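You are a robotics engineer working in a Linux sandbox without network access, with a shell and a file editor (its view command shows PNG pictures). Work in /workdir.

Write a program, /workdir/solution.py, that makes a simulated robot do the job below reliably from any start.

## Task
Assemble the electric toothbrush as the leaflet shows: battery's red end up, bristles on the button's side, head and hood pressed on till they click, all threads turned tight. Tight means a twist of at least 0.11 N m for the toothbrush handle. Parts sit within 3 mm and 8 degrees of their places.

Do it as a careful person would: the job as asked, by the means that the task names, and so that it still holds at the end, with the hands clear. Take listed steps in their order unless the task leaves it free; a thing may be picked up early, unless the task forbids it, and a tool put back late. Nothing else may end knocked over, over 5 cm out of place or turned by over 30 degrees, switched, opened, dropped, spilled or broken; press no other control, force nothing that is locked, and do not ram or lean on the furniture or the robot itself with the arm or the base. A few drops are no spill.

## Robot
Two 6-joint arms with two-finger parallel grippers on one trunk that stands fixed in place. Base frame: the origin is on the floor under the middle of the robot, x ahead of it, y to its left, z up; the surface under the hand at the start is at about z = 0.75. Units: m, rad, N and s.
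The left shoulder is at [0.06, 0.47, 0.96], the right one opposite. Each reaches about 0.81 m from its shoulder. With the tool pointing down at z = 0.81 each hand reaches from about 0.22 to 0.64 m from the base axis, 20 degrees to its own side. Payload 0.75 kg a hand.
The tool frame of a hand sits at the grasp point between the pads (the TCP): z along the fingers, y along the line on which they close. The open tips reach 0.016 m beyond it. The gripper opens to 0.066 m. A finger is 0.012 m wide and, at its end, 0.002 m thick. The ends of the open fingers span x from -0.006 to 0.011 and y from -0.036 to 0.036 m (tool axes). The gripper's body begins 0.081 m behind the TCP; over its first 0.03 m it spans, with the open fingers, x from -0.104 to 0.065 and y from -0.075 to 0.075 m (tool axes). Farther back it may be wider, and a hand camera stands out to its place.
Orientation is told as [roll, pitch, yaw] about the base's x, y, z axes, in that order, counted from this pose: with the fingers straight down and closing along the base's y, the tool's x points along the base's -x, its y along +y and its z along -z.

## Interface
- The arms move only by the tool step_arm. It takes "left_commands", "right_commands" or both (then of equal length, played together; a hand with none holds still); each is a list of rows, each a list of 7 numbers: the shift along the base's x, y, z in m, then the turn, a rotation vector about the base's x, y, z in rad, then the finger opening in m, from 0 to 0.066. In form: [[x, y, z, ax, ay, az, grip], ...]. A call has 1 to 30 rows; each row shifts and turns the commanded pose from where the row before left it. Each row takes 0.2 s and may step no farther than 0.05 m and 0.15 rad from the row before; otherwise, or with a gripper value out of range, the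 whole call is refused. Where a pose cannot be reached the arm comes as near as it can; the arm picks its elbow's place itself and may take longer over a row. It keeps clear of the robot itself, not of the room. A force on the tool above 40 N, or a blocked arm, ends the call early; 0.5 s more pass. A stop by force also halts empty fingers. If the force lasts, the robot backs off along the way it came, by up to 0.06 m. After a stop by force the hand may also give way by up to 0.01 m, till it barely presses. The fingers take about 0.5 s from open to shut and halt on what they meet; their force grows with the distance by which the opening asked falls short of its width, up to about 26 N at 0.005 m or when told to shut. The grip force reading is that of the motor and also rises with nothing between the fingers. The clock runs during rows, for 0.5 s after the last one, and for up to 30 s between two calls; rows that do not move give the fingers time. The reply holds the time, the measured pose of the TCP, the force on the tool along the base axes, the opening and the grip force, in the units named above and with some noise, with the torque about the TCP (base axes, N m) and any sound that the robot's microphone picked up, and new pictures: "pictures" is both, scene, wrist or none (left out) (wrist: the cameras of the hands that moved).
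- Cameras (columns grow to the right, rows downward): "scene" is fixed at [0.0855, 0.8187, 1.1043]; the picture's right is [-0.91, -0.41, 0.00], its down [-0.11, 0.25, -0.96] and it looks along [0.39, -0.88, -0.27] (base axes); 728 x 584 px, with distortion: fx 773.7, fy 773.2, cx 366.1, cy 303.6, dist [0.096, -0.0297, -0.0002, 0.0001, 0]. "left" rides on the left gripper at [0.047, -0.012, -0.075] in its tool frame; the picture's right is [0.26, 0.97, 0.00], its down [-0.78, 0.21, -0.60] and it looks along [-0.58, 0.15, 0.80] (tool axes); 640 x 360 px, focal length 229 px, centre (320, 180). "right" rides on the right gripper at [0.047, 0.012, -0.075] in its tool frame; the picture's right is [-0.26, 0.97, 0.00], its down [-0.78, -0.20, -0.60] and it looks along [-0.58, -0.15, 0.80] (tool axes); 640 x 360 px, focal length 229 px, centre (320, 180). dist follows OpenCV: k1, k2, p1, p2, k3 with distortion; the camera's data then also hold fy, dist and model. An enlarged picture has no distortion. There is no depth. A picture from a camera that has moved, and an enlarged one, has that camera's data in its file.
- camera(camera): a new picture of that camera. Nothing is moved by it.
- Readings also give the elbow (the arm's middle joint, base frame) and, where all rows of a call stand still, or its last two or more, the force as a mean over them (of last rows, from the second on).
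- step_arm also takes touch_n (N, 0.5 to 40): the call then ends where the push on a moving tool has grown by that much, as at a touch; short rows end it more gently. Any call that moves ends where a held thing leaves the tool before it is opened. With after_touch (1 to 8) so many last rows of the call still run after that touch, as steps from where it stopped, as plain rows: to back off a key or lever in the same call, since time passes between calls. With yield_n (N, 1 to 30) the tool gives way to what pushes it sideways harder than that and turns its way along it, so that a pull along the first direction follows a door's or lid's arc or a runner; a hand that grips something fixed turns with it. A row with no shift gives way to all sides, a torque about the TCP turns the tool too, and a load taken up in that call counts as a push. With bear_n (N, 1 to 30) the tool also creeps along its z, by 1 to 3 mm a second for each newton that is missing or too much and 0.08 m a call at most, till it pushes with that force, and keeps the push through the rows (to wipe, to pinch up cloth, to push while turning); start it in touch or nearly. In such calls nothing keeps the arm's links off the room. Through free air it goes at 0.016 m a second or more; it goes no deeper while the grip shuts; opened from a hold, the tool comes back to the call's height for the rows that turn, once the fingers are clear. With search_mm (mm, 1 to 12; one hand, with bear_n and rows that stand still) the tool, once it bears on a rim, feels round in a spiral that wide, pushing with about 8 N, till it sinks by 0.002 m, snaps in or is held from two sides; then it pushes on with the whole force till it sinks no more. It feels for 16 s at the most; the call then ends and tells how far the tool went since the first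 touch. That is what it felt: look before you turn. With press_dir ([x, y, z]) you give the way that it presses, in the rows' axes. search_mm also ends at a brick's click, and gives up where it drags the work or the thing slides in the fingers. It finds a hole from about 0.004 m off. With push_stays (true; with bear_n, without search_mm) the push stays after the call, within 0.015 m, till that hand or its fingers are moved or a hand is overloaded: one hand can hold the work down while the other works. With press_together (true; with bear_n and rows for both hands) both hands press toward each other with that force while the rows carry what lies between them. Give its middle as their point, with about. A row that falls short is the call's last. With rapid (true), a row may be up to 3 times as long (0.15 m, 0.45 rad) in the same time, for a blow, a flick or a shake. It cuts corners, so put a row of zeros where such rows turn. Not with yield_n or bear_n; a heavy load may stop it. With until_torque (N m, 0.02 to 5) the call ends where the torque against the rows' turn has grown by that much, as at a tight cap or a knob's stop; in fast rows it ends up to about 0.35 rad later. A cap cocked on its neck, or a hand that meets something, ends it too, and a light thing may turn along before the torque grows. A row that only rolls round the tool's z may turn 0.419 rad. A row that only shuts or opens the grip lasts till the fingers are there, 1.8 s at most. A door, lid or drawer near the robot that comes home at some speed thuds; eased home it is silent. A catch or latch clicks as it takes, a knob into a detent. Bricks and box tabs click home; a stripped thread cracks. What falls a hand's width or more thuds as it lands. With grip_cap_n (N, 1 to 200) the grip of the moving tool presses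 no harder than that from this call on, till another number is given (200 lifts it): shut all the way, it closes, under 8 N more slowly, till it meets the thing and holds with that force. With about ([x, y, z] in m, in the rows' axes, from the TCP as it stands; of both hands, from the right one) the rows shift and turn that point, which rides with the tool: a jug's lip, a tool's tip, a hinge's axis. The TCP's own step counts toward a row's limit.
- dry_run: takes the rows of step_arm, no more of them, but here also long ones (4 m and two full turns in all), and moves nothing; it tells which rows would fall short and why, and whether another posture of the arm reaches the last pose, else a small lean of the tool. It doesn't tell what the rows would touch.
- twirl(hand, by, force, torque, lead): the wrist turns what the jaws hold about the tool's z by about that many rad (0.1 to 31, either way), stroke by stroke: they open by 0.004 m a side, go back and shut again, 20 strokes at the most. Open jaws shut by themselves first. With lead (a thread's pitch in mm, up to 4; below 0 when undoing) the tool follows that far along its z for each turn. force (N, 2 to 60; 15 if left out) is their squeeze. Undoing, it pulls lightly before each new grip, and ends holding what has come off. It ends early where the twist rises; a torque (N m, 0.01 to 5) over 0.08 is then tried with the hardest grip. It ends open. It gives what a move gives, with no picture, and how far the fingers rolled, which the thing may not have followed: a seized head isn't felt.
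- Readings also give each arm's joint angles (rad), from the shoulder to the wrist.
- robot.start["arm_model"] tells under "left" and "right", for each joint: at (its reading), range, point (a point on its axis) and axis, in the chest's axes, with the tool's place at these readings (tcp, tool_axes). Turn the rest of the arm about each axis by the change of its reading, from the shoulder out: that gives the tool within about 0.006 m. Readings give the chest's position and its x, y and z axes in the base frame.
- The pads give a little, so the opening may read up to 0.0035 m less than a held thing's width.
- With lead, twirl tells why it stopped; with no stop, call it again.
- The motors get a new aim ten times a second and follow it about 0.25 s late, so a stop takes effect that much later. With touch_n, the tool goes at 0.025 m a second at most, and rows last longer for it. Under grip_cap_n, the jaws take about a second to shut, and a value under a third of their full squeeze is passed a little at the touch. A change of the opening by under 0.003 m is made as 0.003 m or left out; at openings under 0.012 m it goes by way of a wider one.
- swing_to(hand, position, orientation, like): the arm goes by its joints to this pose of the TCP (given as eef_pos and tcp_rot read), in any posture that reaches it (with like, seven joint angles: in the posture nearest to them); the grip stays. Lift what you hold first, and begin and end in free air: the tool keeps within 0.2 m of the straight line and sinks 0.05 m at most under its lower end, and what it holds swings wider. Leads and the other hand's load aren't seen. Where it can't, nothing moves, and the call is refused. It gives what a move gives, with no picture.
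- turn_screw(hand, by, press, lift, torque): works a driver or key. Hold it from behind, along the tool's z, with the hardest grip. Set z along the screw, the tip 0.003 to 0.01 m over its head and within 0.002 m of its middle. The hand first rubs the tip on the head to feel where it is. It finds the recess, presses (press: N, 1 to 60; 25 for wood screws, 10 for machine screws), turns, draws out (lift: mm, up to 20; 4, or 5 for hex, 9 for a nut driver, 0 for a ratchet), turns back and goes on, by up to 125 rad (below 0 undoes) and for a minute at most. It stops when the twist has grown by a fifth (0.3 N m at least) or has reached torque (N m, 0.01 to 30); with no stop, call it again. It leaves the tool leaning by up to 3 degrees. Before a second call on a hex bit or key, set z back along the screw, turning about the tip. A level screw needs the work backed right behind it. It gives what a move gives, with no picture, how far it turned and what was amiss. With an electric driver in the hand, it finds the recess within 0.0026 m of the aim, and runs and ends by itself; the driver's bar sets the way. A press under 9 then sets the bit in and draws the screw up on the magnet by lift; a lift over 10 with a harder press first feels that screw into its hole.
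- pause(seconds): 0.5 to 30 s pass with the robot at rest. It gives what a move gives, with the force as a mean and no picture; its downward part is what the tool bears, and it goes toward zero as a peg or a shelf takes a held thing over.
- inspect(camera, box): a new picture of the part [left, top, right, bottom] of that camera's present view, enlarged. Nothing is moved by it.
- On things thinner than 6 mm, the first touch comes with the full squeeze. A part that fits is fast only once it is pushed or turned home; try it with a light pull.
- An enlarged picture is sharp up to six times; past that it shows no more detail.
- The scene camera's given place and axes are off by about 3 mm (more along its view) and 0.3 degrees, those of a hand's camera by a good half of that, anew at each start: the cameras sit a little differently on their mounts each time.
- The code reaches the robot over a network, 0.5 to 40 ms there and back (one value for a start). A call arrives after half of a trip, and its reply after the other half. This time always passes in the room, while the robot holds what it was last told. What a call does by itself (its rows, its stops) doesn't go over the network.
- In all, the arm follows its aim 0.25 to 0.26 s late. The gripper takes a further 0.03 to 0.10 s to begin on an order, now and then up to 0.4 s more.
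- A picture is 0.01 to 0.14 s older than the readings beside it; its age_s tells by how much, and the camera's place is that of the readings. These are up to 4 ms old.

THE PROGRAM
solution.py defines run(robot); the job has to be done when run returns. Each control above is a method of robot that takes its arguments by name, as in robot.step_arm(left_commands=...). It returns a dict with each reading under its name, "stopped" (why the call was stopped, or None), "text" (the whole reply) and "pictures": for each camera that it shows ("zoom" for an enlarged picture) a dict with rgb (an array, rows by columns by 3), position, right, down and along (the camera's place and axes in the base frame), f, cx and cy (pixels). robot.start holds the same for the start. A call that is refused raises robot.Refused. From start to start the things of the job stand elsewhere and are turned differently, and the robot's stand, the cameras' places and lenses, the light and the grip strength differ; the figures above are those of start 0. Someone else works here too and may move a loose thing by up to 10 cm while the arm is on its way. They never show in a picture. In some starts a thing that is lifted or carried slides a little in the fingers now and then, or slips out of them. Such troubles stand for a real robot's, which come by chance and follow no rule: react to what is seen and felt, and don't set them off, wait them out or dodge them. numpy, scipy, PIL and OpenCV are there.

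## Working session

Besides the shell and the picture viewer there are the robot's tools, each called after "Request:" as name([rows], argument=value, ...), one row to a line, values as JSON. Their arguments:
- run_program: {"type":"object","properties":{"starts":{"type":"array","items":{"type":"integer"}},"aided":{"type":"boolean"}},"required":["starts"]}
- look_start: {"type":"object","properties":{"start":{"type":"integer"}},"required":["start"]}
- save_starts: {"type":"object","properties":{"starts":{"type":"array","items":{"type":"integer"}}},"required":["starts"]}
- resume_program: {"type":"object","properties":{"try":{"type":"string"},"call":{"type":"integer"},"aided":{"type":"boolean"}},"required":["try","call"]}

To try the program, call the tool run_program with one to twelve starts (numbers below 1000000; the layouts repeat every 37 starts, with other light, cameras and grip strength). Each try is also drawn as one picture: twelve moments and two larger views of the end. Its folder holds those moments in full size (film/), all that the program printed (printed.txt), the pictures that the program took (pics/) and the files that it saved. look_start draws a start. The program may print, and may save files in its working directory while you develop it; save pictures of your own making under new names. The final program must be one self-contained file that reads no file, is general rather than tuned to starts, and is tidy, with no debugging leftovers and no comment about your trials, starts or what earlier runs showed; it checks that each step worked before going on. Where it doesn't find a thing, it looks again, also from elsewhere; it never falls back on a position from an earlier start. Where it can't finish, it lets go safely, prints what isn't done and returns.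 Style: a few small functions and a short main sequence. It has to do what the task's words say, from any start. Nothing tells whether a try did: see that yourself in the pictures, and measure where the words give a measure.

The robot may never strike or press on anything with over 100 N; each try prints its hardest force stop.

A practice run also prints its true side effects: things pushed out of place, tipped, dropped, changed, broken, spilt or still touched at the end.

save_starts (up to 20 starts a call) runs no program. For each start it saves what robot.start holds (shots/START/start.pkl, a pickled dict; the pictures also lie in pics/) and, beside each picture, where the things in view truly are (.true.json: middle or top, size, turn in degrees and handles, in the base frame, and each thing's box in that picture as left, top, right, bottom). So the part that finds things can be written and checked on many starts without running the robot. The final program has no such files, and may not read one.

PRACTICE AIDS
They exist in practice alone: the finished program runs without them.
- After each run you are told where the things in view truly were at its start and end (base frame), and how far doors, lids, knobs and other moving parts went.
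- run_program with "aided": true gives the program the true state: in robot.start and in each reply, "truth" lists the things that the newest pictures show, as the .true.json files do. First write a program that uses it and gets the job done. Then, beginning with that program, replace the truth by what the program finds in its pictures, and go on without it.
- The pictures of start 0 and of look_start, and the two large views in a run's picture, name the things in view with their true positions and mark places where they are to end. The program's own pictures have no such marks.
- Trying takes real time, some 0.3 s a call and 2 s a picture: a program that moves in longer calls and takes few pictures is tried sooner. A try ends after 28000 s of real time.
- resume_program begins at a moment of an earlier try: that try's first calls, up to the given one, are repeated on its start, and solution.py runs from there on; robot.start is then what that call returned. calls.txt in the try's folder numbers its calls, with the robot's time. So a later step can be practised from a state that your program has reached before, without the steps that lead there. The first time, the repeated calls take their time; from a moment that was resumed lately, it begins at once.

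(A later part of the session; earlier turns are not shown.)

View /workdir/tmp/m0.png

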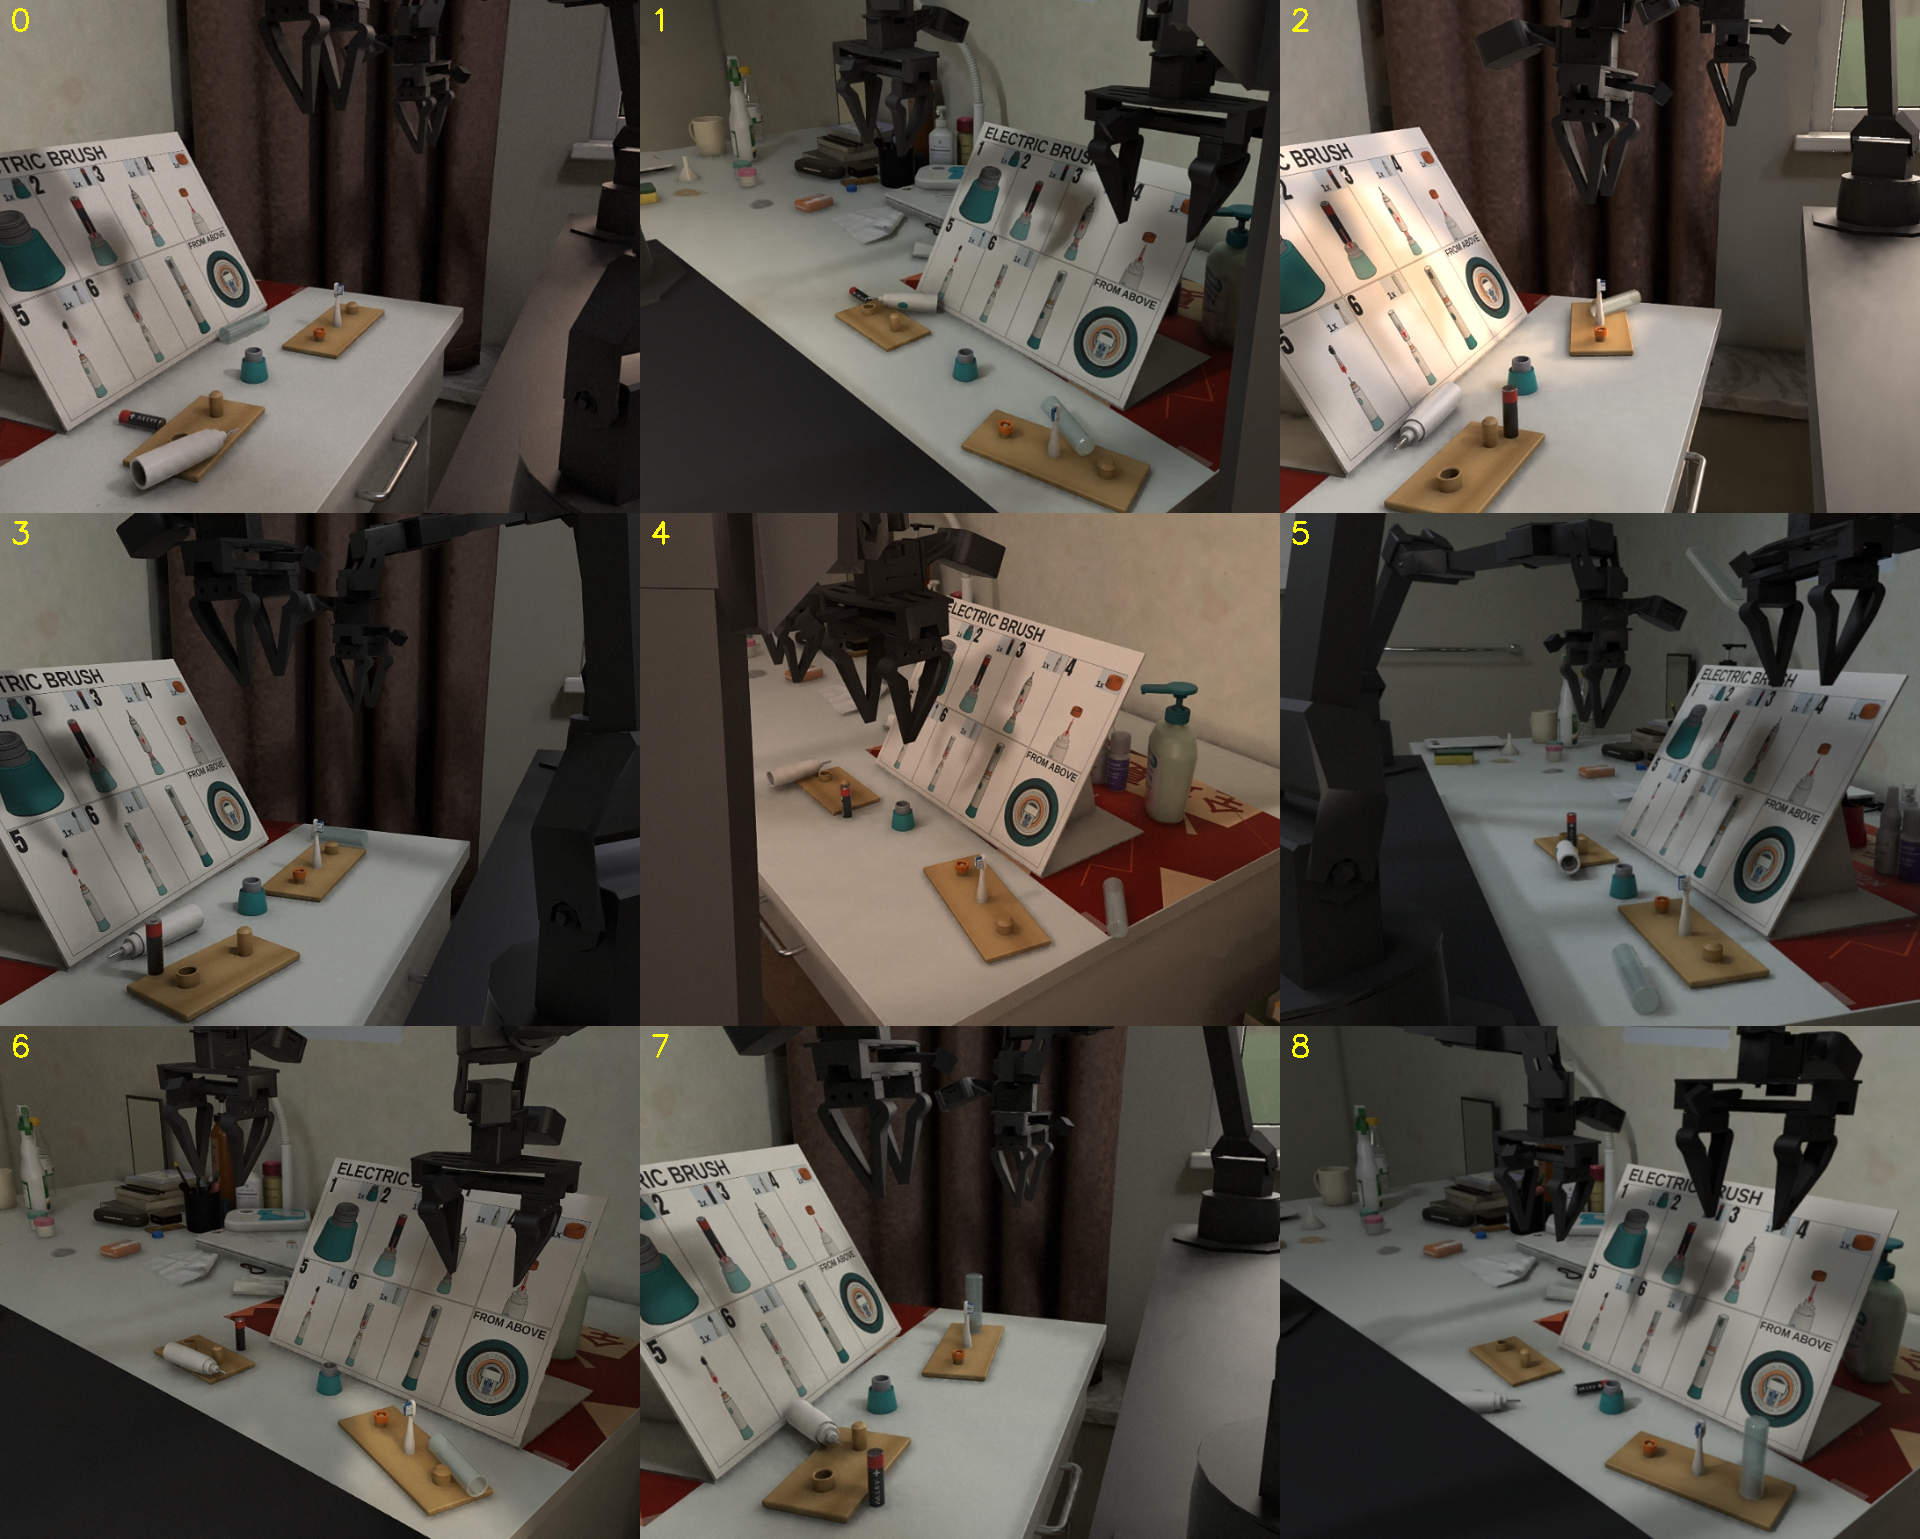

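```bash
cd /workdir; cat > solution.py <<'E'
import numpy as np, cv2
def save(n,p): cv2.imwrite(n,p['rgb'][:,:,::-1])
def run(robot):
    print([m for m in dir(robot)])
    boxes={'leaf':[310,130,660,470],'l1':[330,150,490,290],'l2':[480,170,640,310],'l3':[310,260,470,400],'l4':[450,290,610,450],'foot':[340,385,400,445],'hb':[220,310,350,410],'head':[400,440,560,560]}
    for n,b in boxes.items():
        r=robot.inspect(camera='scene',box=b)
        p=r['pictures']['zoom']
        print(n,{a:(v if a!='rgb' else v.shape) for a,v in p.items()}, r['time_s'] if 'time_s' in r else None)
        save(f'z_{n}.png',p)
    print(r.keys()); print(r['text'])
    r=robot.inspect(camera='left',box=[270,100,370,200]); p=r['pictures']['zoom']; print({a:(v if a!='rgb' else v.shape) for a,v in p.items()}); save('z_left.png',p)
    print(r.get('truth'))
    r=robot.camera(camera='left'); print(r.keys(), r['text'])
E
```

```text
(no output)
```

Request:
run_program(starts=[1], aided=true)

```text
start 1: the program ran to its end; ended at 0 s after 10 calls; force stops 0; side effects: none; picture: runs/004_start1/film.png
truly, at the start (base frame, m): toothbrush foot middle [0.377, 0.065, 0.768], turned -92.0 degrees; toothbrush battery middle [0.395, 0.348, 0.757], turned 178.0 degrees; colour ring middle [0.322, -0.068, 0.77], turned -72.0 degrees; toothbrush handle middle [0.421, 0.268, 0.769], turned -79.0 degrees; brush head middle [0.34, -0.126, 0.79], turned -72.0 degrees; toothbrush hood middle [0.378, -0.111, 0.77], turned 88.0 degrees; brush head board middle [0.34, -0.125, 0.762], turned -72.0 degrees; battery board middle [0.37, 0.25, 0.767], turned -90.0 degrees; toothbrush leaflet middle [0.565, 0.09, 0.883], turned -90.0 degrees; hand soap pump middle [0.726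, -0.086, 0.937], slid to -0.0 (shut 0.0, open 0.013); hand soap bottle collar middle [0.734, -0.093, 0.836], turned -132.0 degrees
truly, at the end (base frame, m): toothbrush foot middle [0.377, 0.065, 0.768], turned -92.0 degrees; toothbrush battery middle [0.395, 0.348, 0.757], turned 178.0 degrees; colour ring middle [0.322, -0.068, 0.77], turned -72.0 degrees; toothbrush handle middle [0.421, 0.268, 0.769], turned -79.0 degrees; brush head middle [0.34, -0.126, 0.79], turned -72.0 degrees; toothbrush hood middle [0.378, -0.111, 0.77], turned 88.0 degrees; brush head board middle [0.34, -0.125, 0.762], turned -72.0 degrees; battery board middle [0.37, 0.25, 0.767], turned -90.0 degrees; toothbrush leaflet middle [0.565, 0.09, 0.883], turned -90.0 degrees; hand soap pump middle [0.726, -0.086, 0.937], slid to -0.0 (shut 0.0, open 0.013); hand soap bottle collar middle [0.734, -0.093, 0.836], turned -132.0 degrees
truly, parts that move: hand soap pump slides from 0 (shut) to 13 (open) mm: -0 at the start, -0 to -0 on the way, -0 at the end
.6978, -0.4032]), 'f': 4450.5, 'cx': 818.2, 'cy': -26.1, 'age_s': 0.065, 'rgb': (581, 728, 3)} None
head {'position': array([-0.1372, -0.5318,  1.2545]), 'right': array([ 0.7625, -0.647 ,  0.    ]), 'down': array([-0.2608, -0.3074, -0.9151]), 'along': array([ 0.5921,  0.6978, -0.4032]), 'f': 3632.9, 'cx': -154.2, 'cy': -602.9, 'age_s': 0.115, 'rgb': (581, 728, 3)} None
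dict_keys(['stopped', 'text', '4.59 times; it has an f, cx and cy of its own', 'truth', 'pictures'])
4.59 times; it has an f, cx and cy of its own
{'position': array([0.2751, 0.1326, 1.1413]), 'right': array([-0.2541,  0.9671,  0.0148]), 'down': array([0.7811, 0.1961, 0.5928]), 'along': array([ 0.5703,  0.1622, -0.8053]), 'f': 825.5, 'cx': 320.0, 'cy': 288.0, 'age_s': 0.048, 'rgb': (360, 640, 3)}
[{'name': 'toothbrush foot', 'centre': [0.377, 0.065, 0.768], 'size': [0.035, 0.035, 0.036], 'yaw': -92.0, 'tilt': 0, 'foot_top_z': [0.75, 0.786]}, {'name': 'toothbrush battery', 'centre': [0.395, 0.348, 0.757], 'size': [0.014, 0.014, 0.05], 'yaw': 178.0, 'tilt': 90, 'foot_top_z': [0.747, 0.767]}, {'name': 'colour ring', 'centre': [0.322, -0.068, 0.77], 'size': [0.017, 0.017, 0.008], 'yaw': -72.0, 'tilt': 0, 'foot_top_z': [0.766, 0.774]}, {'name': 'toothbrush handle', 'centre': [0.421, 0.268, 0.769], 'size': [0.028, 0.028, 0.108], 'yaw': -79.0, 'tilt': 84, 'foot_top_z': [0.749, 0.789]}, {'name': 'brush head', 'centre': [0.34, -0.126, 0.79], 'size': [0.013, 0.015, 0.064], 'yaw': -72.0, 'tilt': 0, 'foot_top_z': [0.758, 0.822]}, {'name': 'toothbrush hood', 'centre': [0.378, -0.111, 0.77], 'size': [0.024, 0.024, 0.084], 'yaw': 88.0, 'tilt': 90, 'foot_top_z': [0.758, 0.782]}, {'name': 'brush head board', 'centre': [0.34, -0.125, 0.762], 'size': [0.19, 0.08, 0.024], 'yaw': -72.0, 'tilt': 0, 'foot_top_z': [0.75, 0.774]}, {'name': 'battery board', 'centre': [0.37, 0.25, 0.767], 'size': [0.14, 0.08, 0.034], 'yaw': -90.0, 'tilt': 0, 'foot_top_z': [0.75, 0.784]}, {'name': 'toothbrush leaflet', 'centre': [0.565, 0.09, 0.883], 'size': [0.42, 0.193, 0.265], 'yaw': -90.0, 'tilt': 0, 'foot_top_z': [0.75, 1.016]}, {'name': 'hand soap pump', 'centre': [0.726, -0.086, 0.937], 'handles': [[0.734, -0.093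, 0.943]], 'moves': 'slides', 'axis': [0.0, 0.0, -1.0], 'now': -0.0, 'shut_open': [0.0, 0.013]}, {'name': 'hand soap bottle collar', 'centre': [0.734, -0.093, 0.836], 'size': [0.033, 0.032, 0.156], 'yaw': -132.0, 'tilt': 0, 'foot_top_z': [0.758, 0.914]}]
dict_keys(['stopped', 'text', 'taken', 'truth', 'pictures']) taken
```

```bash
cd /workdir; ls runs/004_start1 runs/004_start1/*/; cat runs/004_start1/calls.txt; head -c 1500 runs/004_start1/printed.txt; python3 -c "
import cv2,numpy as np
d='runs/004_start1/'
g=lambda n: cv2.resize(cv2.imread(d+'z_%s.png'%n),(728,581))
a=np.vstack([np.hstack([g('l1'),g('l2')]),np.hstack([g('l3'),g('l4')])]); cv2.imwrite('tmp/a.png',np.clip(a*1.6,0,255).astype('uint8'))
a=np.vstack([np.hstack([g('foot'),g('hb')]),np.hstack([g('head'),g('left')])]); cv2.imwrite('tmp/b.png',np.clip(a*1.6,0,255).astype('uint8'))"
```

```text
runs/004_start1:
calls.txt
film
film.png
pics
printed.txt
solution.py
z_foot.png
z_hb.png
z_head.png
z_l1.png
z_l2.png
z_l3.png
z_l4.png
z_leaf.png
z_left.png

runs/004_start1/film/:
00_0s.png
01_0s.png
02_0s.png
03_0s.png
04_0s.png
05_0s.png
06_0s.png
07_0s.png
08_0s.png
09_0s.png
10_0s.png
11_0s.png

runs/004_start1/pics/:
000_left.json
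000_left.png
000_right.json
000_right.png
000_scene.json
000_scene.png
001_zoom.json
001_zoom.png
002_zoom.json
002_zoom.png
003_zoom.json
003_zoom.png
004_zoom.json
004_zoom.png
005_zoom.json
005_zoom.png
006_zoom.json
006_zoom.png
007_zoom.json
007_zoom.png
008_zoom.json
008_zoom.png
009_zoom.json
009_zoom.png
010_left.json
010_left.png
1 0.1 s inspect
2 0.1 s inspect
3 0.1 s inspect
4 0.2 s inspect
5 0.2 s inspect
6 0.3 s inspect
7 0.3 s inspect
8 0.3 s inspect
9 0.4 s inspect
10 0.4 s camera
['Refused', '__class__', '__delattr__', '__dict__', '__dir__', '__doc__', '__eq__', '__firstlineno__', '__format__', '__ge__', '__getattr__', '__getattribute__', '__getstate__', '__gt__', '__hash__', '__init__', '__init_subclass__', '__le__', '__lt__', '__module__', '__ne__', '__new__', '__reduce__', '__reduce_ex__', '__repr__', '__setattr__', '__sizeof__', '__static_attributes__', '__str__', '__subclasshook__', '__weakref__', '_answer', '_n', 'start']
leaf {'position': array([-0.1372, -0.5318,  1.2545]), 'right': array([ 0.7625, -0.647 ,  0.    ]), 'down': array([-0.2608, -0.3074, -0.9151]), 'along': array([ 0.5921,  0.6978, -0.4032]), 'f': 1359.7, 'cx': 162.9, 'cy': 296.5, 'age_s': 0.092, 'rgb': (581, 728, 3)} None
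l1 {'position': array([-0.1372, -0.5318,  1.2545]), 'right': array([ 0.7625, -0.647 ,  0.    ]), 'down': array([-0.2608, -0.3074, -0.9151]), 'along': array([ 0.5921,  0.6978, -0.4032]), 'f': 3298.8, 'cx': 181.6, 'cy': 637.6, 'age_s': 0.066, 'rgb': (581, 728, 3)} None
l2 {'position': array([-0.1372, -0.5318,  1.2545]), 'right': array([ 0.7625, -0.647 ,  0.    ]), 'down': array([-0.2608, -0.3074, -0.9151]), 'along': array([ 0.5921,  0.6978, -0.4032]), 'f': 3300.7, 'cx': -436.7, 'cy': 554.3, 'age_s': 0.116, 'rgb': (581, 728, 3)} None
l3 {'position': array([-0.1372, -0.5318,  1.2545]), 'right': array([ 0.7625, -0.647 ,  0.    ]), 'down': array([-0.2608, -0.3074, -0.9151]), 'along': array([ 0.5921,  0.6978, -0.4032]), 'f': 3291.0, 'cx': 265.0, 'cy': 180.9, 'age_s': 0.
```

View /workdir/tmp/a.png

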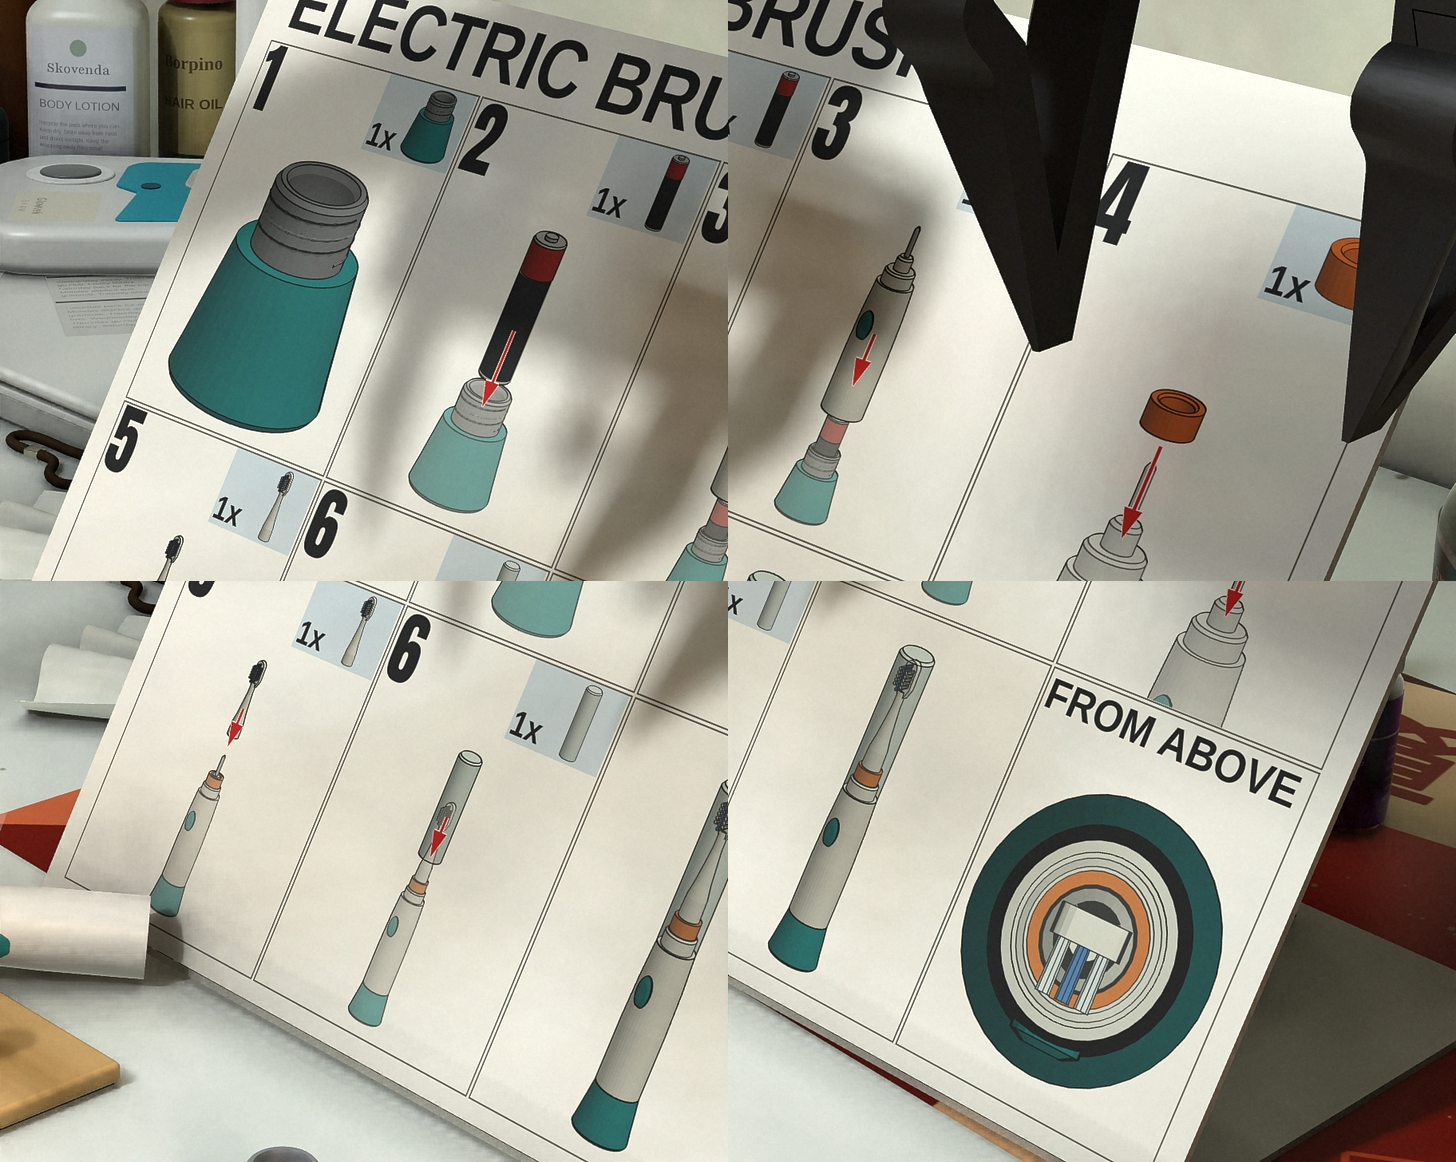

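View /workdir/tmp/b.png

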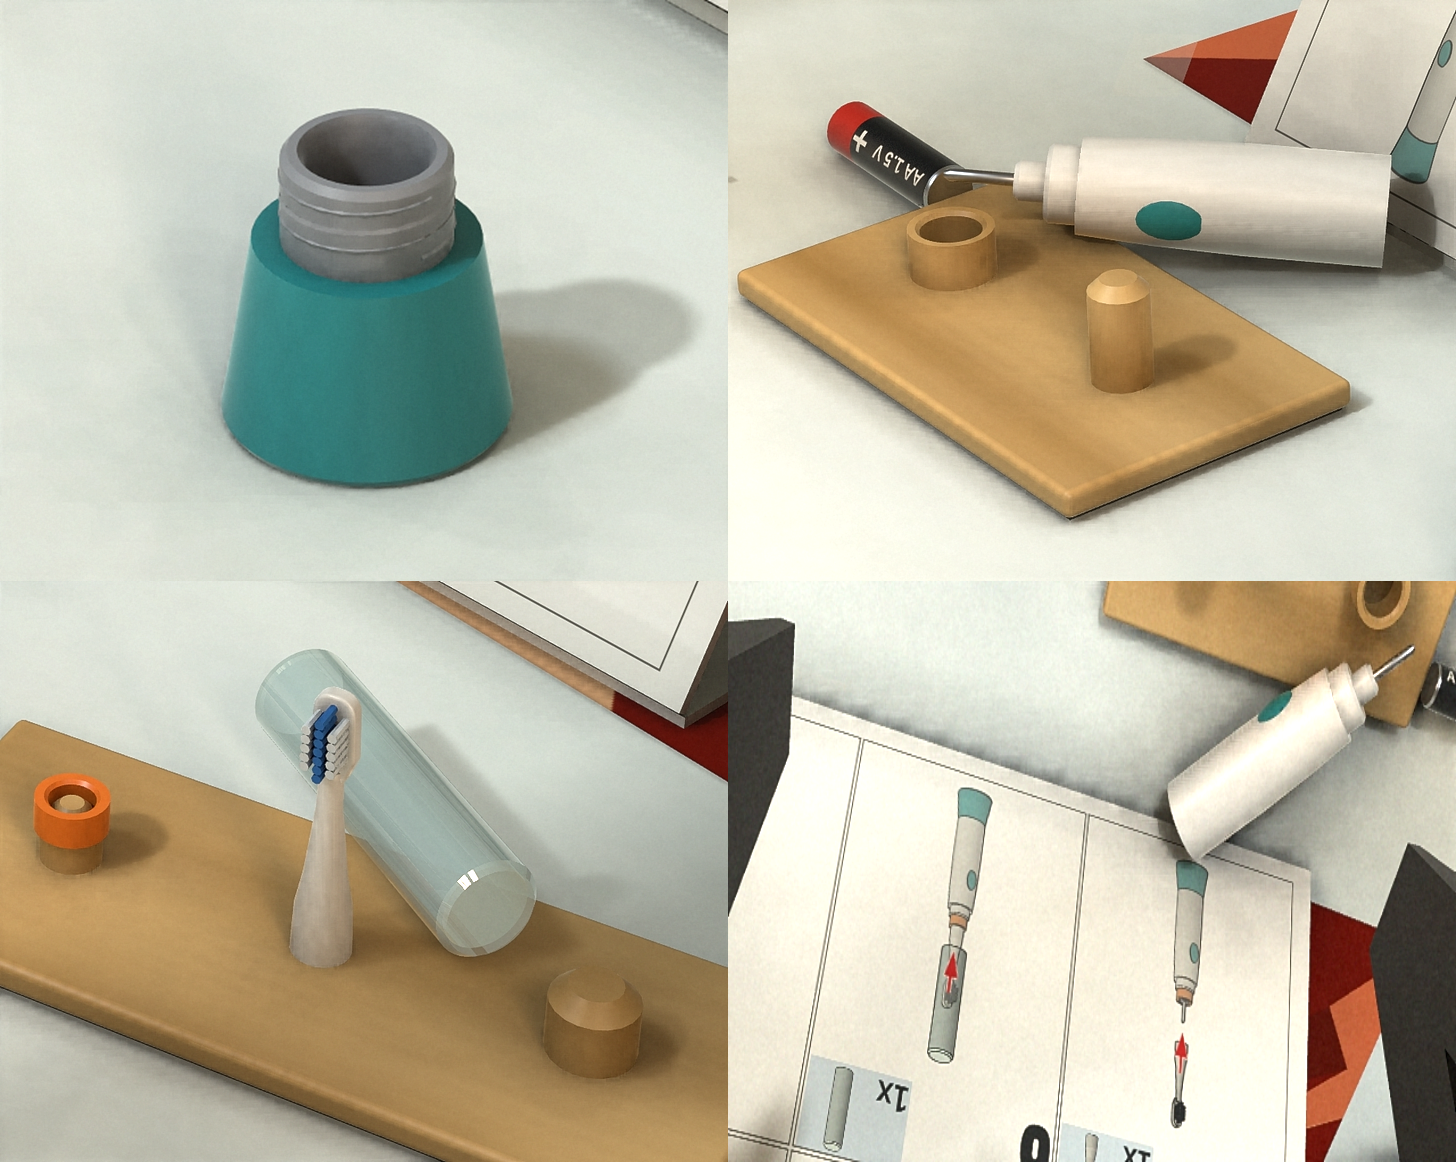

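```bash
cd /workdir; mkdir -p dev; cat > dev/e1.py <<'E'
import numpy as np, cv2, pickle, time
from scipy.spatial.transform import Rotation as Rot
np.set_printoptions(precision=4, suppress=True, linewidth=200)
R0=np.diag([-1.,1,-1])
def rot(rpy): return Rot.from_euler('xyz',rpy).as_matrix()@R0
LOG=[]
def run(robot):
    st={'r':robot.start}
    cmd={h:[np.array(robot.start[h+'_eef_pos']),rot(robot.start[h+'_tcp_rot'])] for h in('left','right')}
    def show(h,r,tag):
        p=np.array(r[h+'_eef_pos']); R=rot(r[h+'_tcp_rot'])
        print(tag,'t',r['time_s'],'err mm',((p-cmd[h][0])*1e3).round(1),'deg',np.degrees(Rot.from_matrix(R@cmd[h][1].T).as_rotvec()).round(2),'F',r[h+'_force'],'M',r[h+'_moment'],r['stopped'])
    def move(h,p,R,grip=0.066,step=0.03,hold=0,**k):
        d=np.array(p)-cmd[h][0]; w=Rot.from_matrix(R@cmd[h][1].T).as_rotvec()
        n=int(max(1,np.ceil(np.linalg.norm(d)/step),np.ceil(np.linalg.norm(w)/0.12)))
        rows=[[*(d/n),*(w/n),grip]]*n+[[0,0,0,0,0,0,grip]]*hold
        t=time.time()
        r=robot.step_arm(**{h+'_commands':[[float(x) for x in q] for q in rows]},**k)
        cmd[h]=[np.array(p,float),R]; st['r']=r
        show(h,r,f'{h} n={n} real={time.time()-t:.2f}')
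        return r
    def pic(c,box=None):
        t=time.time()
        r=robot.inspect(camera=c,box=box) if box else robot.camera(camera=c)
        p=r['pictures']['zoom' if box else c]
        LOG.append(dict(cam=c,pic=p,state={k:v for k,v in st['r'].items() if k!='pictures'},truth=r.get('truth')))
        print('pic',len(LOG)-1,c,box,round(time.time()-t,2))
    h='left'
    r=move(h,[0.40,0.20,0.95],rot([0,0,0])); print(r['text']); pic(h)
    r=robot.pause(seconds=1); show(h,r,'pause'); st['r']=r
    for i in range(8): move(h,cmd[h][0]+[0.001,0,0],cmd[h][1])
    pic(h)
    for i in range(8): move(h,cmd[h][0]+[-0.001,0,0],cmd[h][1])
    pic(h)
    for i in range(6): move(h,cmd[h][0]+[0,0.002,0],cmd[h][1])
    pic(h)
    for i in range(6): move(h,cmd[h][0]+[0,-0.002,0],cmd[h][1])
    pic(h)
    for i in range(6): move(h,cmd[h][0]+[0,0,0.002],cmd[h][1])
    pic(h)
    for i in range(6): move(h,cmd[h][0]+[0,0,-0.002],cmd[h][1])
    pic(h)
    for rpy in ([0,0,0.5],[0,0,-0.5],[0,0,0],[0,0.4,0],[0,0,0],[0,-0.4,0],[0.4,0,0],[-0.4,0,0]):
        move(h,[0.40,0.20,0.95],rot(rpy),hold=2); pic(h)
    move(h,[0.40,0.17,0.92],rot([0,0,0]),hold=2); pic('scene'); 
    move(h,[0.40,0.17,0.92],rot([0,0,1.15]),hold=2); pic('scene')
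    move(h,[0.40,0.17,0.92],rot([0,0,-0.42]),hold=2,grip=0.0); pic('scene')
    print(robot.dry_run(left_commands=[[0.3,0,0,0,0,0,0.06]])['text'])
    pickle.dump(LOG,open('log.pkl','wb'))
E
cp dev/e1.py solution.py
```

```text
(no output)
```

Request:
run_program(starts=[0], aided=true)

```text
start 0: the program ran to its end; ended at 59 s after 72 calls; force stops 0; side effects: none; picture: runs/005_start0/film.png
truly, at the start (base frame, m): toothbrush foot middle [0.464, 0.158, 0.768], turned -78.0 degrees; toothbrush battery middle [0.513, 0.306, 0.757], turned -89.0 degrees; colour ring middle [0.433, 0.035, 0.77], turned -90.0 degrees; toothbrush handle middle [0.419, 0.353, 0.771], turned 163.0 degrees; brush head middle [0.432, -0.025, 0.79], turned -90.0 degrees; toothbrush hood middle [0.546, 0.041, 0.762], turned 170.0 degrees; brush head board middle [0.433, -0.025, 0.762], turned -90.0 degrees; battery board middle [0.446, 0.302, 0.767], turned -87.0 degrees; toothbrush leaflet middle [0.665, 0.14, 0.883], turned -90.0 degrees
truly, at the end (base frame, m): toothbrush foot middle [0.464, 0.158, 0.768], turned -78.0 degrees; toothbrush battery middle [0.513, 0.306, 0.757], turned -89.0 degrees; colour ring middle [0.433, 0.035, 0.77], turned -90.0 degrees; toothbrush handle middle [0.419, 0.353, 0.771], turned 163.0 degrees; brush head middle [0.432, -0.025, 0.79], turned -90.0 degrees; toothbrush hood middle [0.546, 0.041, 0.762], turned 170.0 degrees; battery board middle [0.446, 0.302, 0.767], turned -87.0 degrees; brush head board middle [0.433, -0.025, 0.762], turned -90.0 degrees; toothbrush leaflet middle [0.665, 0.14, 0.883], turned -90.0 degrees; right desk drawer middle [0.49, 0.147, 0.649], slid to 0.0 (shut 0.0, open 0.35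)
truly, parts that move: right desk drawer slides from 0 (shut) to 350 (open) mm: 0 at the start, 0 to 0 on the way, 0 at the end
 3.8, -2.9] M [-0.2, -0.17, -0.03] None
pic 5 left None 0.79
left n=1 real=0.93 t 29.7 err mm [-1.4  2.5 -2.9] deg [ 0.29  0.29 -0.12] F [0.0, -0.6, -1.4] M [0.1, 0.11, -0.01] None
left n=1 real=1.08 t 30.4 err mm [-0.6  1.6 -1. ] deg [ 0.11  0.11 -0.11] F [3.4, -2.6, 2.5] M [0.13, 0.19, 0.0] None
left n=1 real=1.00 t 31.1 err mm [-0.2  1.2  0.8] deg [-0.   -0.11 -0.11] F [3.1, -2.1, 2.9] M [0.19, 0.21, -0.02] None
left n=1 real=0.90 t 31.9 err mm [0.4 0.8 2.1] deg [-0.11 -0.23 -0.11] F [2.3, -1.3, 3.9] M [0.13, 0.23, -0.02] None
left n=1 real=1.56 t 32.6 err mm [0.  0.9 2.3] deg [-0.11 -0.23 -0.11] F [2.3, -1.4, 4.7] M [0.12, 0.22, 0.01] None
left n=1 real=0.98 t 33.4 err mm [-0.2  1.4  3.1] deg [-0.23 -0.29 -0.12] F [0.0, -0.1, 2.4] M [0.16, 0.18, -0.04] None
pic 6 left None 0.92
left n=5 real=2.47 t 35.4 err mm [-0.3  1.2  2.2] deg [ 0.33 -0.6  -0.06] F [-0.2, 1.0, 2.6] M [0.11, 0.21, 0.01] None
pic 7 left None 0.81
left n=9 real=3.10 t 38.2 err mm [-1.   1.2  0. ] deg [-0.41  0.09  0.11] F [1.2, -0.5, 1.5] M [0.23, 0.16, 0.02] None
pic 8 left None 1.61
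left n=5 real=2.46 t 40.4 err mm [-0.7  2.2  0.1] deg [-0.11  0.11  0.11] F [-1.1, 1.0, 1.0] M [0.0, 0.02, -0.03] None
pic 9 left None 0.74
left n=4 real=2.70 t 42.1 err mm [-1.6  1.5  0.2] deg [ 0.   -0.52  0.11] F [-10.2, 6.4, -2.7] M [-0.04, -0.29, 0.0] None
pic 10 left None 0.83
left n=4 real=2.28 t 43.9 err mm [-0.4  1.4 -8.2] deg [ 0.69  0.69 -0.  ] F [9.4, -7.5, -0.7] M [0.08, 0.21, 0.01] None
pic 11 left None 1.3
left n=4 real=2.21 t 45.7 err mm [ 0.   1.5 -6.4] deg [ 0.64  0.8  -0.37] F [6.7, -7.4, -0.8] M [0.18, 0.21, 0.09] None
pic 12 left None 1.09
left n=5 real=2.57 t 47.7 err mm [-2.4  1.7 -0.3] deg [-0.12 -0.23 -0.52] F [-7.4, 8.4, -1.4] M [-0.14, -0.19, -0.08] None
pic 13 left None 1.05
left n=7 real=3.24 t 50.1 err mm [-1.   0.7 -6.4] deg [0.4  0.92 0.11] F [8.9, -5.2, -0.8] M [0.15, 0.16, -0.12] None
pic 14 left None 1.44
left n=4 real=1.87 t 51.9 err mm [-2.2  3.2 -1.2] deg [-0.34 -0.11 -0.  ] F [-8.3, 7.0, -0.8] M [-0.2, -0.12, 0.0] None
pic 15 scene None 1.57
left n=10 real=3.61 t 54.9 err mm [-1.8  3.4 -0.4] deg [ 0.98 -0.19  0.  ] F [-5.3, 5.0, -1.0] M [-0.07, 0.0, -0.01] None
pic 16 scene None 1.59
left n=14 real=4.44 t 58.7 err mm [-1.6  0.8 -2.1] deg [-0.31  0.01  0.17] F [-0.8, -0.8, 0.7] M [0.11, 0.08, 0.0] None
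pic 17 scene None 1.57
left hand would fall short: row 1 (row 1: the arm is stretched; short by 0.137 m and 0.0 rad; no clear posture reaches the last pose from here)
```

```bash
cd /workdir; cat $(ls -d runs/* | tail -1)/printed.txt
```

```text
left n=6 real=1.77 t 1.8 err mm [-4.3  3.3 -0.5] deg [ 0.29  0.34 -0.12] F [-7.9, 5.2, -0.9] M [0.12, 0.23, -0.01] None
time_s: 1.8
left_eef_pos: [0.3957, 0.2033, 0.9495]
left_tcp_rot: [0.005, 0.006, -0.002]
left_force: [-7.9, 5.2, -0.9]
left_moment: [0.12, 0.23, -0.01]
left_finger_gap: 0.0659
left_grasp_force: 0.0
left_joint angles: [0.672, 0.284, 0.0, 1.562, 0.0, 1.302, 0.668]
left_elbow: [0.1711, 0.382, 1.2309]
right_eef_pos: [0.338, -0.1008, 1.0182]
right_tcp_rot: [-0.012, 0.009, 0.002]
right_force: [-2.4, -3.1, -2.4]
right_moment: [0.2, -0.17, 0.01]
right_finger_gap: 0.0659
right_grasp_force: 0.0
right_joint angles: [0.925, 0.374, 0.0, 1.196, 0.0, 1.588, 0.922]
right_elbow: [0.1591, -0.338, 1.2179]
left joints allow a turn about the tool's z of: [3.665, -2.269]
chest position: [0.0, -0.0003, 0.9599]
chest axes: [[1.0, 0.0, 0.0], [0.0, 1.0, 0.0], [0.0, 0.0, 1.0]]
pic 0 left None 0.96
pause t 3.4 err mm [-3.8  2.9 -0.5] deg [ 0.23  0.23 -0.12] F [-7.1, 4.5, 0.1] M [0.14, 0.18, 0.0] None
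left n=1 real=0.69 t 4.1 err mm [-3.5  2.1 -0.4] deg [ 0.06  0.11 -0.11] F [-7.5, 5.9, -0.9] M [0.05, 0.04, -0.02] None
left n=1 real=0.73 t 4.9 err mm [-3.4  1.9 -0.6] deg [ 0.06  0.11 -0.11] F [-7.5, 5.5, -1.9] M [0.0, 0.03, 0.03] None
left n=1 real=0.70 t 5.6 err mm [-3.2  1.8 -0.9] deg [ 0.06 -0.   -0.11] F [-7.9, 6.6, -2.5] M [-0.05, -0.05, 0.01] None
left n=1 real=1.46 t 6.4 err mm [-4.1  1.8 -0.8] deg [ 0.06 -0.   -0.11] F [-7.5, 4.9, -1.4] M [-0.01, -0.03, 0.0] None
left n=1 real=1.04 t 7.1 err mm [-3.2  1.4 -1.3] deg [ 0.    0.   -0.11] F [-8.0, 6.2, -1.0] M [-0.14, -0.14, 0.02] None
left n=1 real=1.17 t 7.8 err mm [-3.1  2.  -0.8] deg [-0.   -0.11 -0.11] F [-8.2, 6.5, -2.1] M [-0.16, -0.2, -0.02] None
left n=1 real=0.66 t 8.6 err mm [-3.6  2.  -0.6] deg [-0.   -0.11 -0.11] F [-7.4, 5.4, -1.9] M [-0.14, -0.2, -0.01] None
left n=1 real=0.91 t 9.3 err mm [-2.8  2.3 -0.8] deg [-0.   -0.11 -0.11] F [-8.0, 5.7, -2.0] M [-0.11, -0.19, 0.0] None
pic 1 left None 0.78
left n=1 real=0.92 t 10.1 err mm [-1.7  2.2 -1.1] deg [ 0.    0.   -0.11] F [-4.9, 4.5, -1.1] M [-0.13, -0.17, 0.02] None
left n=1 real=0.71 t 10.9 err mm [-0.7  2.2 -1.1] deg [ 0.    0.   -0.11] F [-3.3, 3.5, -0.2] M [-0.11, -0.15, -0.01] None
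left n=1 real=1.59 t 11.6 err mm [ 0.1  1.9 -1.1] deg [ 0.    0.   -0.11] F [3.4, -2.4, 2.9] M [0.14, 0.17, -0.03] None
left n=1 real=0.81 t 12.3 err mm [ 1.   1.9 -1.2] deg [ 0.    0.   -0.11] F [3.8, -1.4, 2.2] M [0.16, 0.16, -0.04] None
left n=1 real=0.73 t 13.1 err mm [ 0.3  1.9 -3. ] deg [ 0.23  0.23 -0.12] F [5.4, -4.3, 1.2] M [0.16, 0.18, 0.01] None
left n=1 real=0.75 t 13.8 err mm [ 0.2  2.3 -4.2] deg [ 0.29  0.29 -0.12] F [5.3, -4.2, 1.2] M [0.18, 0.19, -0.03] None
left n=1 real=0.83 t 14.6 err mm [ 0.7  1.7 -4. ] deg [ 0.29  0.29 -0.12] F [6.3, -4.1, 0.5] M [0.05, 0.1, -0.02] None
left n=1 real=0.86 t 15.3 err mm [ 1.   2.1 -4.9] deg [ 0.4   0.52 -0.12] F [8.4, -5.2, 0.6] M [0.12, 0.17, 0.0] None
pic 2 left None 0.76
left n=1 real=0.91 t 16.1 err mm [-0.7  1.2 -7.5] deg [ 0.63  0.69 -0.12] F [10.2, -6.6, -0.3] M [0.19, 0.22, -0.03] None
left n=1 real=1.60 t 16.9 err mm [-1.6 -0.  -7.7] deg [ 0.63  0.69 -0.12] F [10.4, -8.5, 0.4] M [0.15, 0.19, -0.01] None
left n=1 real=1.18 t 17.6 err mm [-1.4  0.8 -7.9] deg [ 0.57  0.8  -0.12] F [9.0, -8.2, 0.1] M [0.17, 0.19, 0.01] None
left n=1 real=1.02 t 18.4 err mm [-1.3 -0.  -7.9] deg [ 0.57  0.8  -0.12] F [8.7, -7.8, 1.0] M [0.16, 0.2, 0.02] None
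left n=1 real=0.76 t 19.1 err mm [-2.   0.2 -7.7] deg [ 0.57  0.8  -0.12] F [9.2, -7.1, -0.1] M [0.15, 0.21, 0.02] None
left n=1 real=0.95 t 19.8 err mm [-1.7  0.3 -7.6] deg [ 0.57  0.8  -0.12] F [9.9, -7.9, -0.1] M [0.16, 0.19, 0.0] None
pic 3 left None 0.8
left n=1 real=0.71 t 20.6 err mm [-2.   2.5 -7.4] deg [ 0.57  0.8  -0.18] F [4.5, -2.9, -1.7] M [0.06, 0.06, 0.02] None
left n=1 real=0.74 t 21.4 err mm [-2.   4.2 -7.1] deg [ 0.63  0.69 -0.12] F [-2.3, 1.9, -4.5] M [-0.06, -0.13, -0.06] None
left n=1 real=1.79 t 22.1 err mm [-2.1  4.  -6.1] deg [ 0.52  0.63 -0.12] F [-3.0, 1.9, -3.2] M [-0.09, -0.14, -0.02] None
left n=1 real=0.80 t 22.9 err mm [-2.2  3.8 -4.9] deg [ 0.29  0.4  -0.12] F [-4.3, 4.5, -2.6] M [-0.08, -0.17, -0.02] None
left n=1 real=0.72 t 23.6 err mm [-1.9  3.3 -2.6] deg [ 0.11  0.11 -0.11] F [-6.7, 4.7, -1.9] M [-0.16, -0.23, -0.02] None
left n=1 real=0.67 t 24.4 err mm [-1.5  2.9 -0.5] deg [-0.   -0.11 -0.11] F [-7.4, 5.4, -2.5] M [-0.14, -0.19, 0.01] None
pic 4 left None 0.78
left n=1 real=0.75 t 25.1 err mm [-1.   2.7 -1.1] deg [-0.   -0.11 -0.11] F [-6.9, 6.3, -2.2] M [-0.15, -0.22, -0.02] None
left n=1 real=0.87 t 25.9 err mm [-1.4  2.9 -3. ] deg [ 0.11  0.11 -0.11] F [-4.8, 4.6, -1.7] M [-0.18, -0.21, 0.01] None
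left n=1 real=0.77 t 26.6 err mm [-1.5  2.7 -3.1] deg [ 0.23  0.11 -0.11] F [-5.6, 4.7, -3.3] M [-0.16, -0.19, 0.02] None
left n=1 real=1.41 t 27.4 err mm [-1.6  2.5 -3.9] deg [ 0.23  0.17 -0.11] F [-3.0, 2.7, -1.8] M [-0.17, -0.18, 0.01] None
left n=1 real=0.74 t 28.1 err mm [-1.8  3.  -5. ] deg [ 0.29  0.4  -0.12] F [-3.4, 3.4, -2.8] M [-0.13, -0.2, -0.01] None
left n=1 real=0.75 t 28.9 err mm [-1.5  2.6 -5.2] deg [ 0.29  0.4  -0.12] F [-4.2, 3.8, -2.9] M [-0.2, -0.17, -0.03] None
pic 5 left None 0.79
left n=1 real=0.93 t 29.7 err mm [-1.4  2.5 -2.9] deg [ 0.29  0.29 -0.12] F [0.0, -0.6, -1.4] M [0.1, 0.11, -0.01] None
left n=1 real=1.08 t 30.4 err mm [-0.6  1.6 -1. ] deg [ 0.11  0.11 -0.11] F [3.4, -2.6, 2.5] M [0.13, 0.19, 0.0] None
left n=1 real=1.00 t 31.1 err mm [-0.2  1.2  0.8] deg [-0.   -0.11 -0.11] F [3.1, -2.1, 2.9] M [0.19, 0.21, -0.02] None
left n=1 real=0.90 t 31.9 err mm [0.4 0.8 2.1] deg [-0.11 -0.23 -0.11] F [2.3, -1.3, 3.9] M [0.13, 0.23, -0.02] None
left n=1 real=1.56 t 32.6 err mm [0.  0.9 2.3] deg [-0.11 -0.23 -0.11] F [2.3, -1.4, 4.7] M [0.12, 0.22, 0.01] None
left n=1 real=0.98 t 33.4 err mm [-0.2  1.4  3.1] deg [-0.23 -0.29 -0.12] F [0.0, -0.1, 2.4] M [0.16, 0.18, -0.04] None
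pic 6 left None 0.92
left n=5 real=2.47 t 35.4 err mm [-0.3  1.2  2.2] deg [ 0.33 -0.6  -0.06] F [-0.2, 1.0, 2.6] M [0.11, 0.21, 0.01] None
pic 7 left None 0.81
left n=9 real=3.10 t 38.2 err mm [-1.   1.2  0. ] deg [-0.41  0.09  0.11] F [1.2, -0.5, 1.5] M [0.23, 0.16, 0.02] None
pic 8 left None 1.61
left n=5 real=2.46 t 40.4 err mm [-0.7  2.2  0.1] deg [-0.11  0.11  0.11] F [-1.1, 1.0, 1.0] M [0.0, 0.02, -0.03] None
pic 9 left None 0.74
left n=4 real=2.70 t 42.1 err mm [-1.6  1.5  0.2] deg [ 0.   -0.52  0.11] F [-10.2, 6.4, -2.7] M [-0.04, -0.29, 0.0] None
pic 10 left None 0.83
left n=4 real=2.28 t 43.9 err mm [-0.4  1.4 -8.2] deg [ 0.69  0.69 -0.  ] F [9.4, -7.5, -0.7] M [0.08, 0.21, 0.01] None
pic 11 left None 1.3
left n=4 real=2.21 t 45.7 err mm [ 0.   1.5 -6.4] deg [ 0.64  0.8  -0.37] F [6.7, -7.4, -0.8] M [0.18, 0.21, 0.09] None
pic 12 left None 1.09
left n=5 real=2.57 t 47.7 err mm [-2.4  1.7 -0.3] deg [-0.12 -0.23 -0.52] F [-7.4, 8.4, -1.4] M [-0.14, -0.19, -0.08] None
pic 13 left None 1.05
left n=7 real=3.24 t 50.1 err mm [-1.   0.7 -6.4] deg [0.4  0.92 0.11] F [8.9, -5.2, -0.8] M [0.15, 0.16, -0.12] None
pic 14 left None 1.44
left n=4 real=1.87 t 51.9 err mm [-2.2  3.2 -1.2] deg [-0.34 -0.11 -0.  ] F [-8.3, 7.0, -0.8] M [-0.2, -0.12, 0.0] None
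pic 15 scene None 1.57
left n=10 real=3.61 t 54.9 err mm [-1.8  3.4 -0.4] deg [ 0.98 -0.19  0.  ] F [-5.3, 5.0, -1.0] M [-0.07, 0.0, -0.01] None
pic 16 scene None 1.59
left n=14 real=4.44 t 58.7 err mm [-1.6  0.8 -2.1] deg [-0.31  0.01  0.17] F [-0.8, -0.8, 0.7] M [0.11, 0.08, 0.0] None
pic 17 scene None 1.57
left hand would fall short: row 1 (row 1: the arm is stretched; short by 0.137 m and 0.0 rad; no clear posture reaches the last pose from here)
```

```bash
cd /workdir; python3 -c "
import cv2,numpy as np,pickle
L=pickle.load(open('runs/005_start0/log.pkl','rb'))
g=lambda i: np.clip((L[i]['pic']['rgb'][:,:,::-1]/255.)**0.6*300,0,255).astype('uint8')
cv2.imwrite('tmp/a.png',np.hstack([g(i)[:480,100:600] for i in (15,16,17)]))
cv2.imwrite('tmp/b.png',np.vstack([np.hstack([g(0),g(7)]),np.hstack([g(10),g(12)])]))
"
```

```text
(no output)
```

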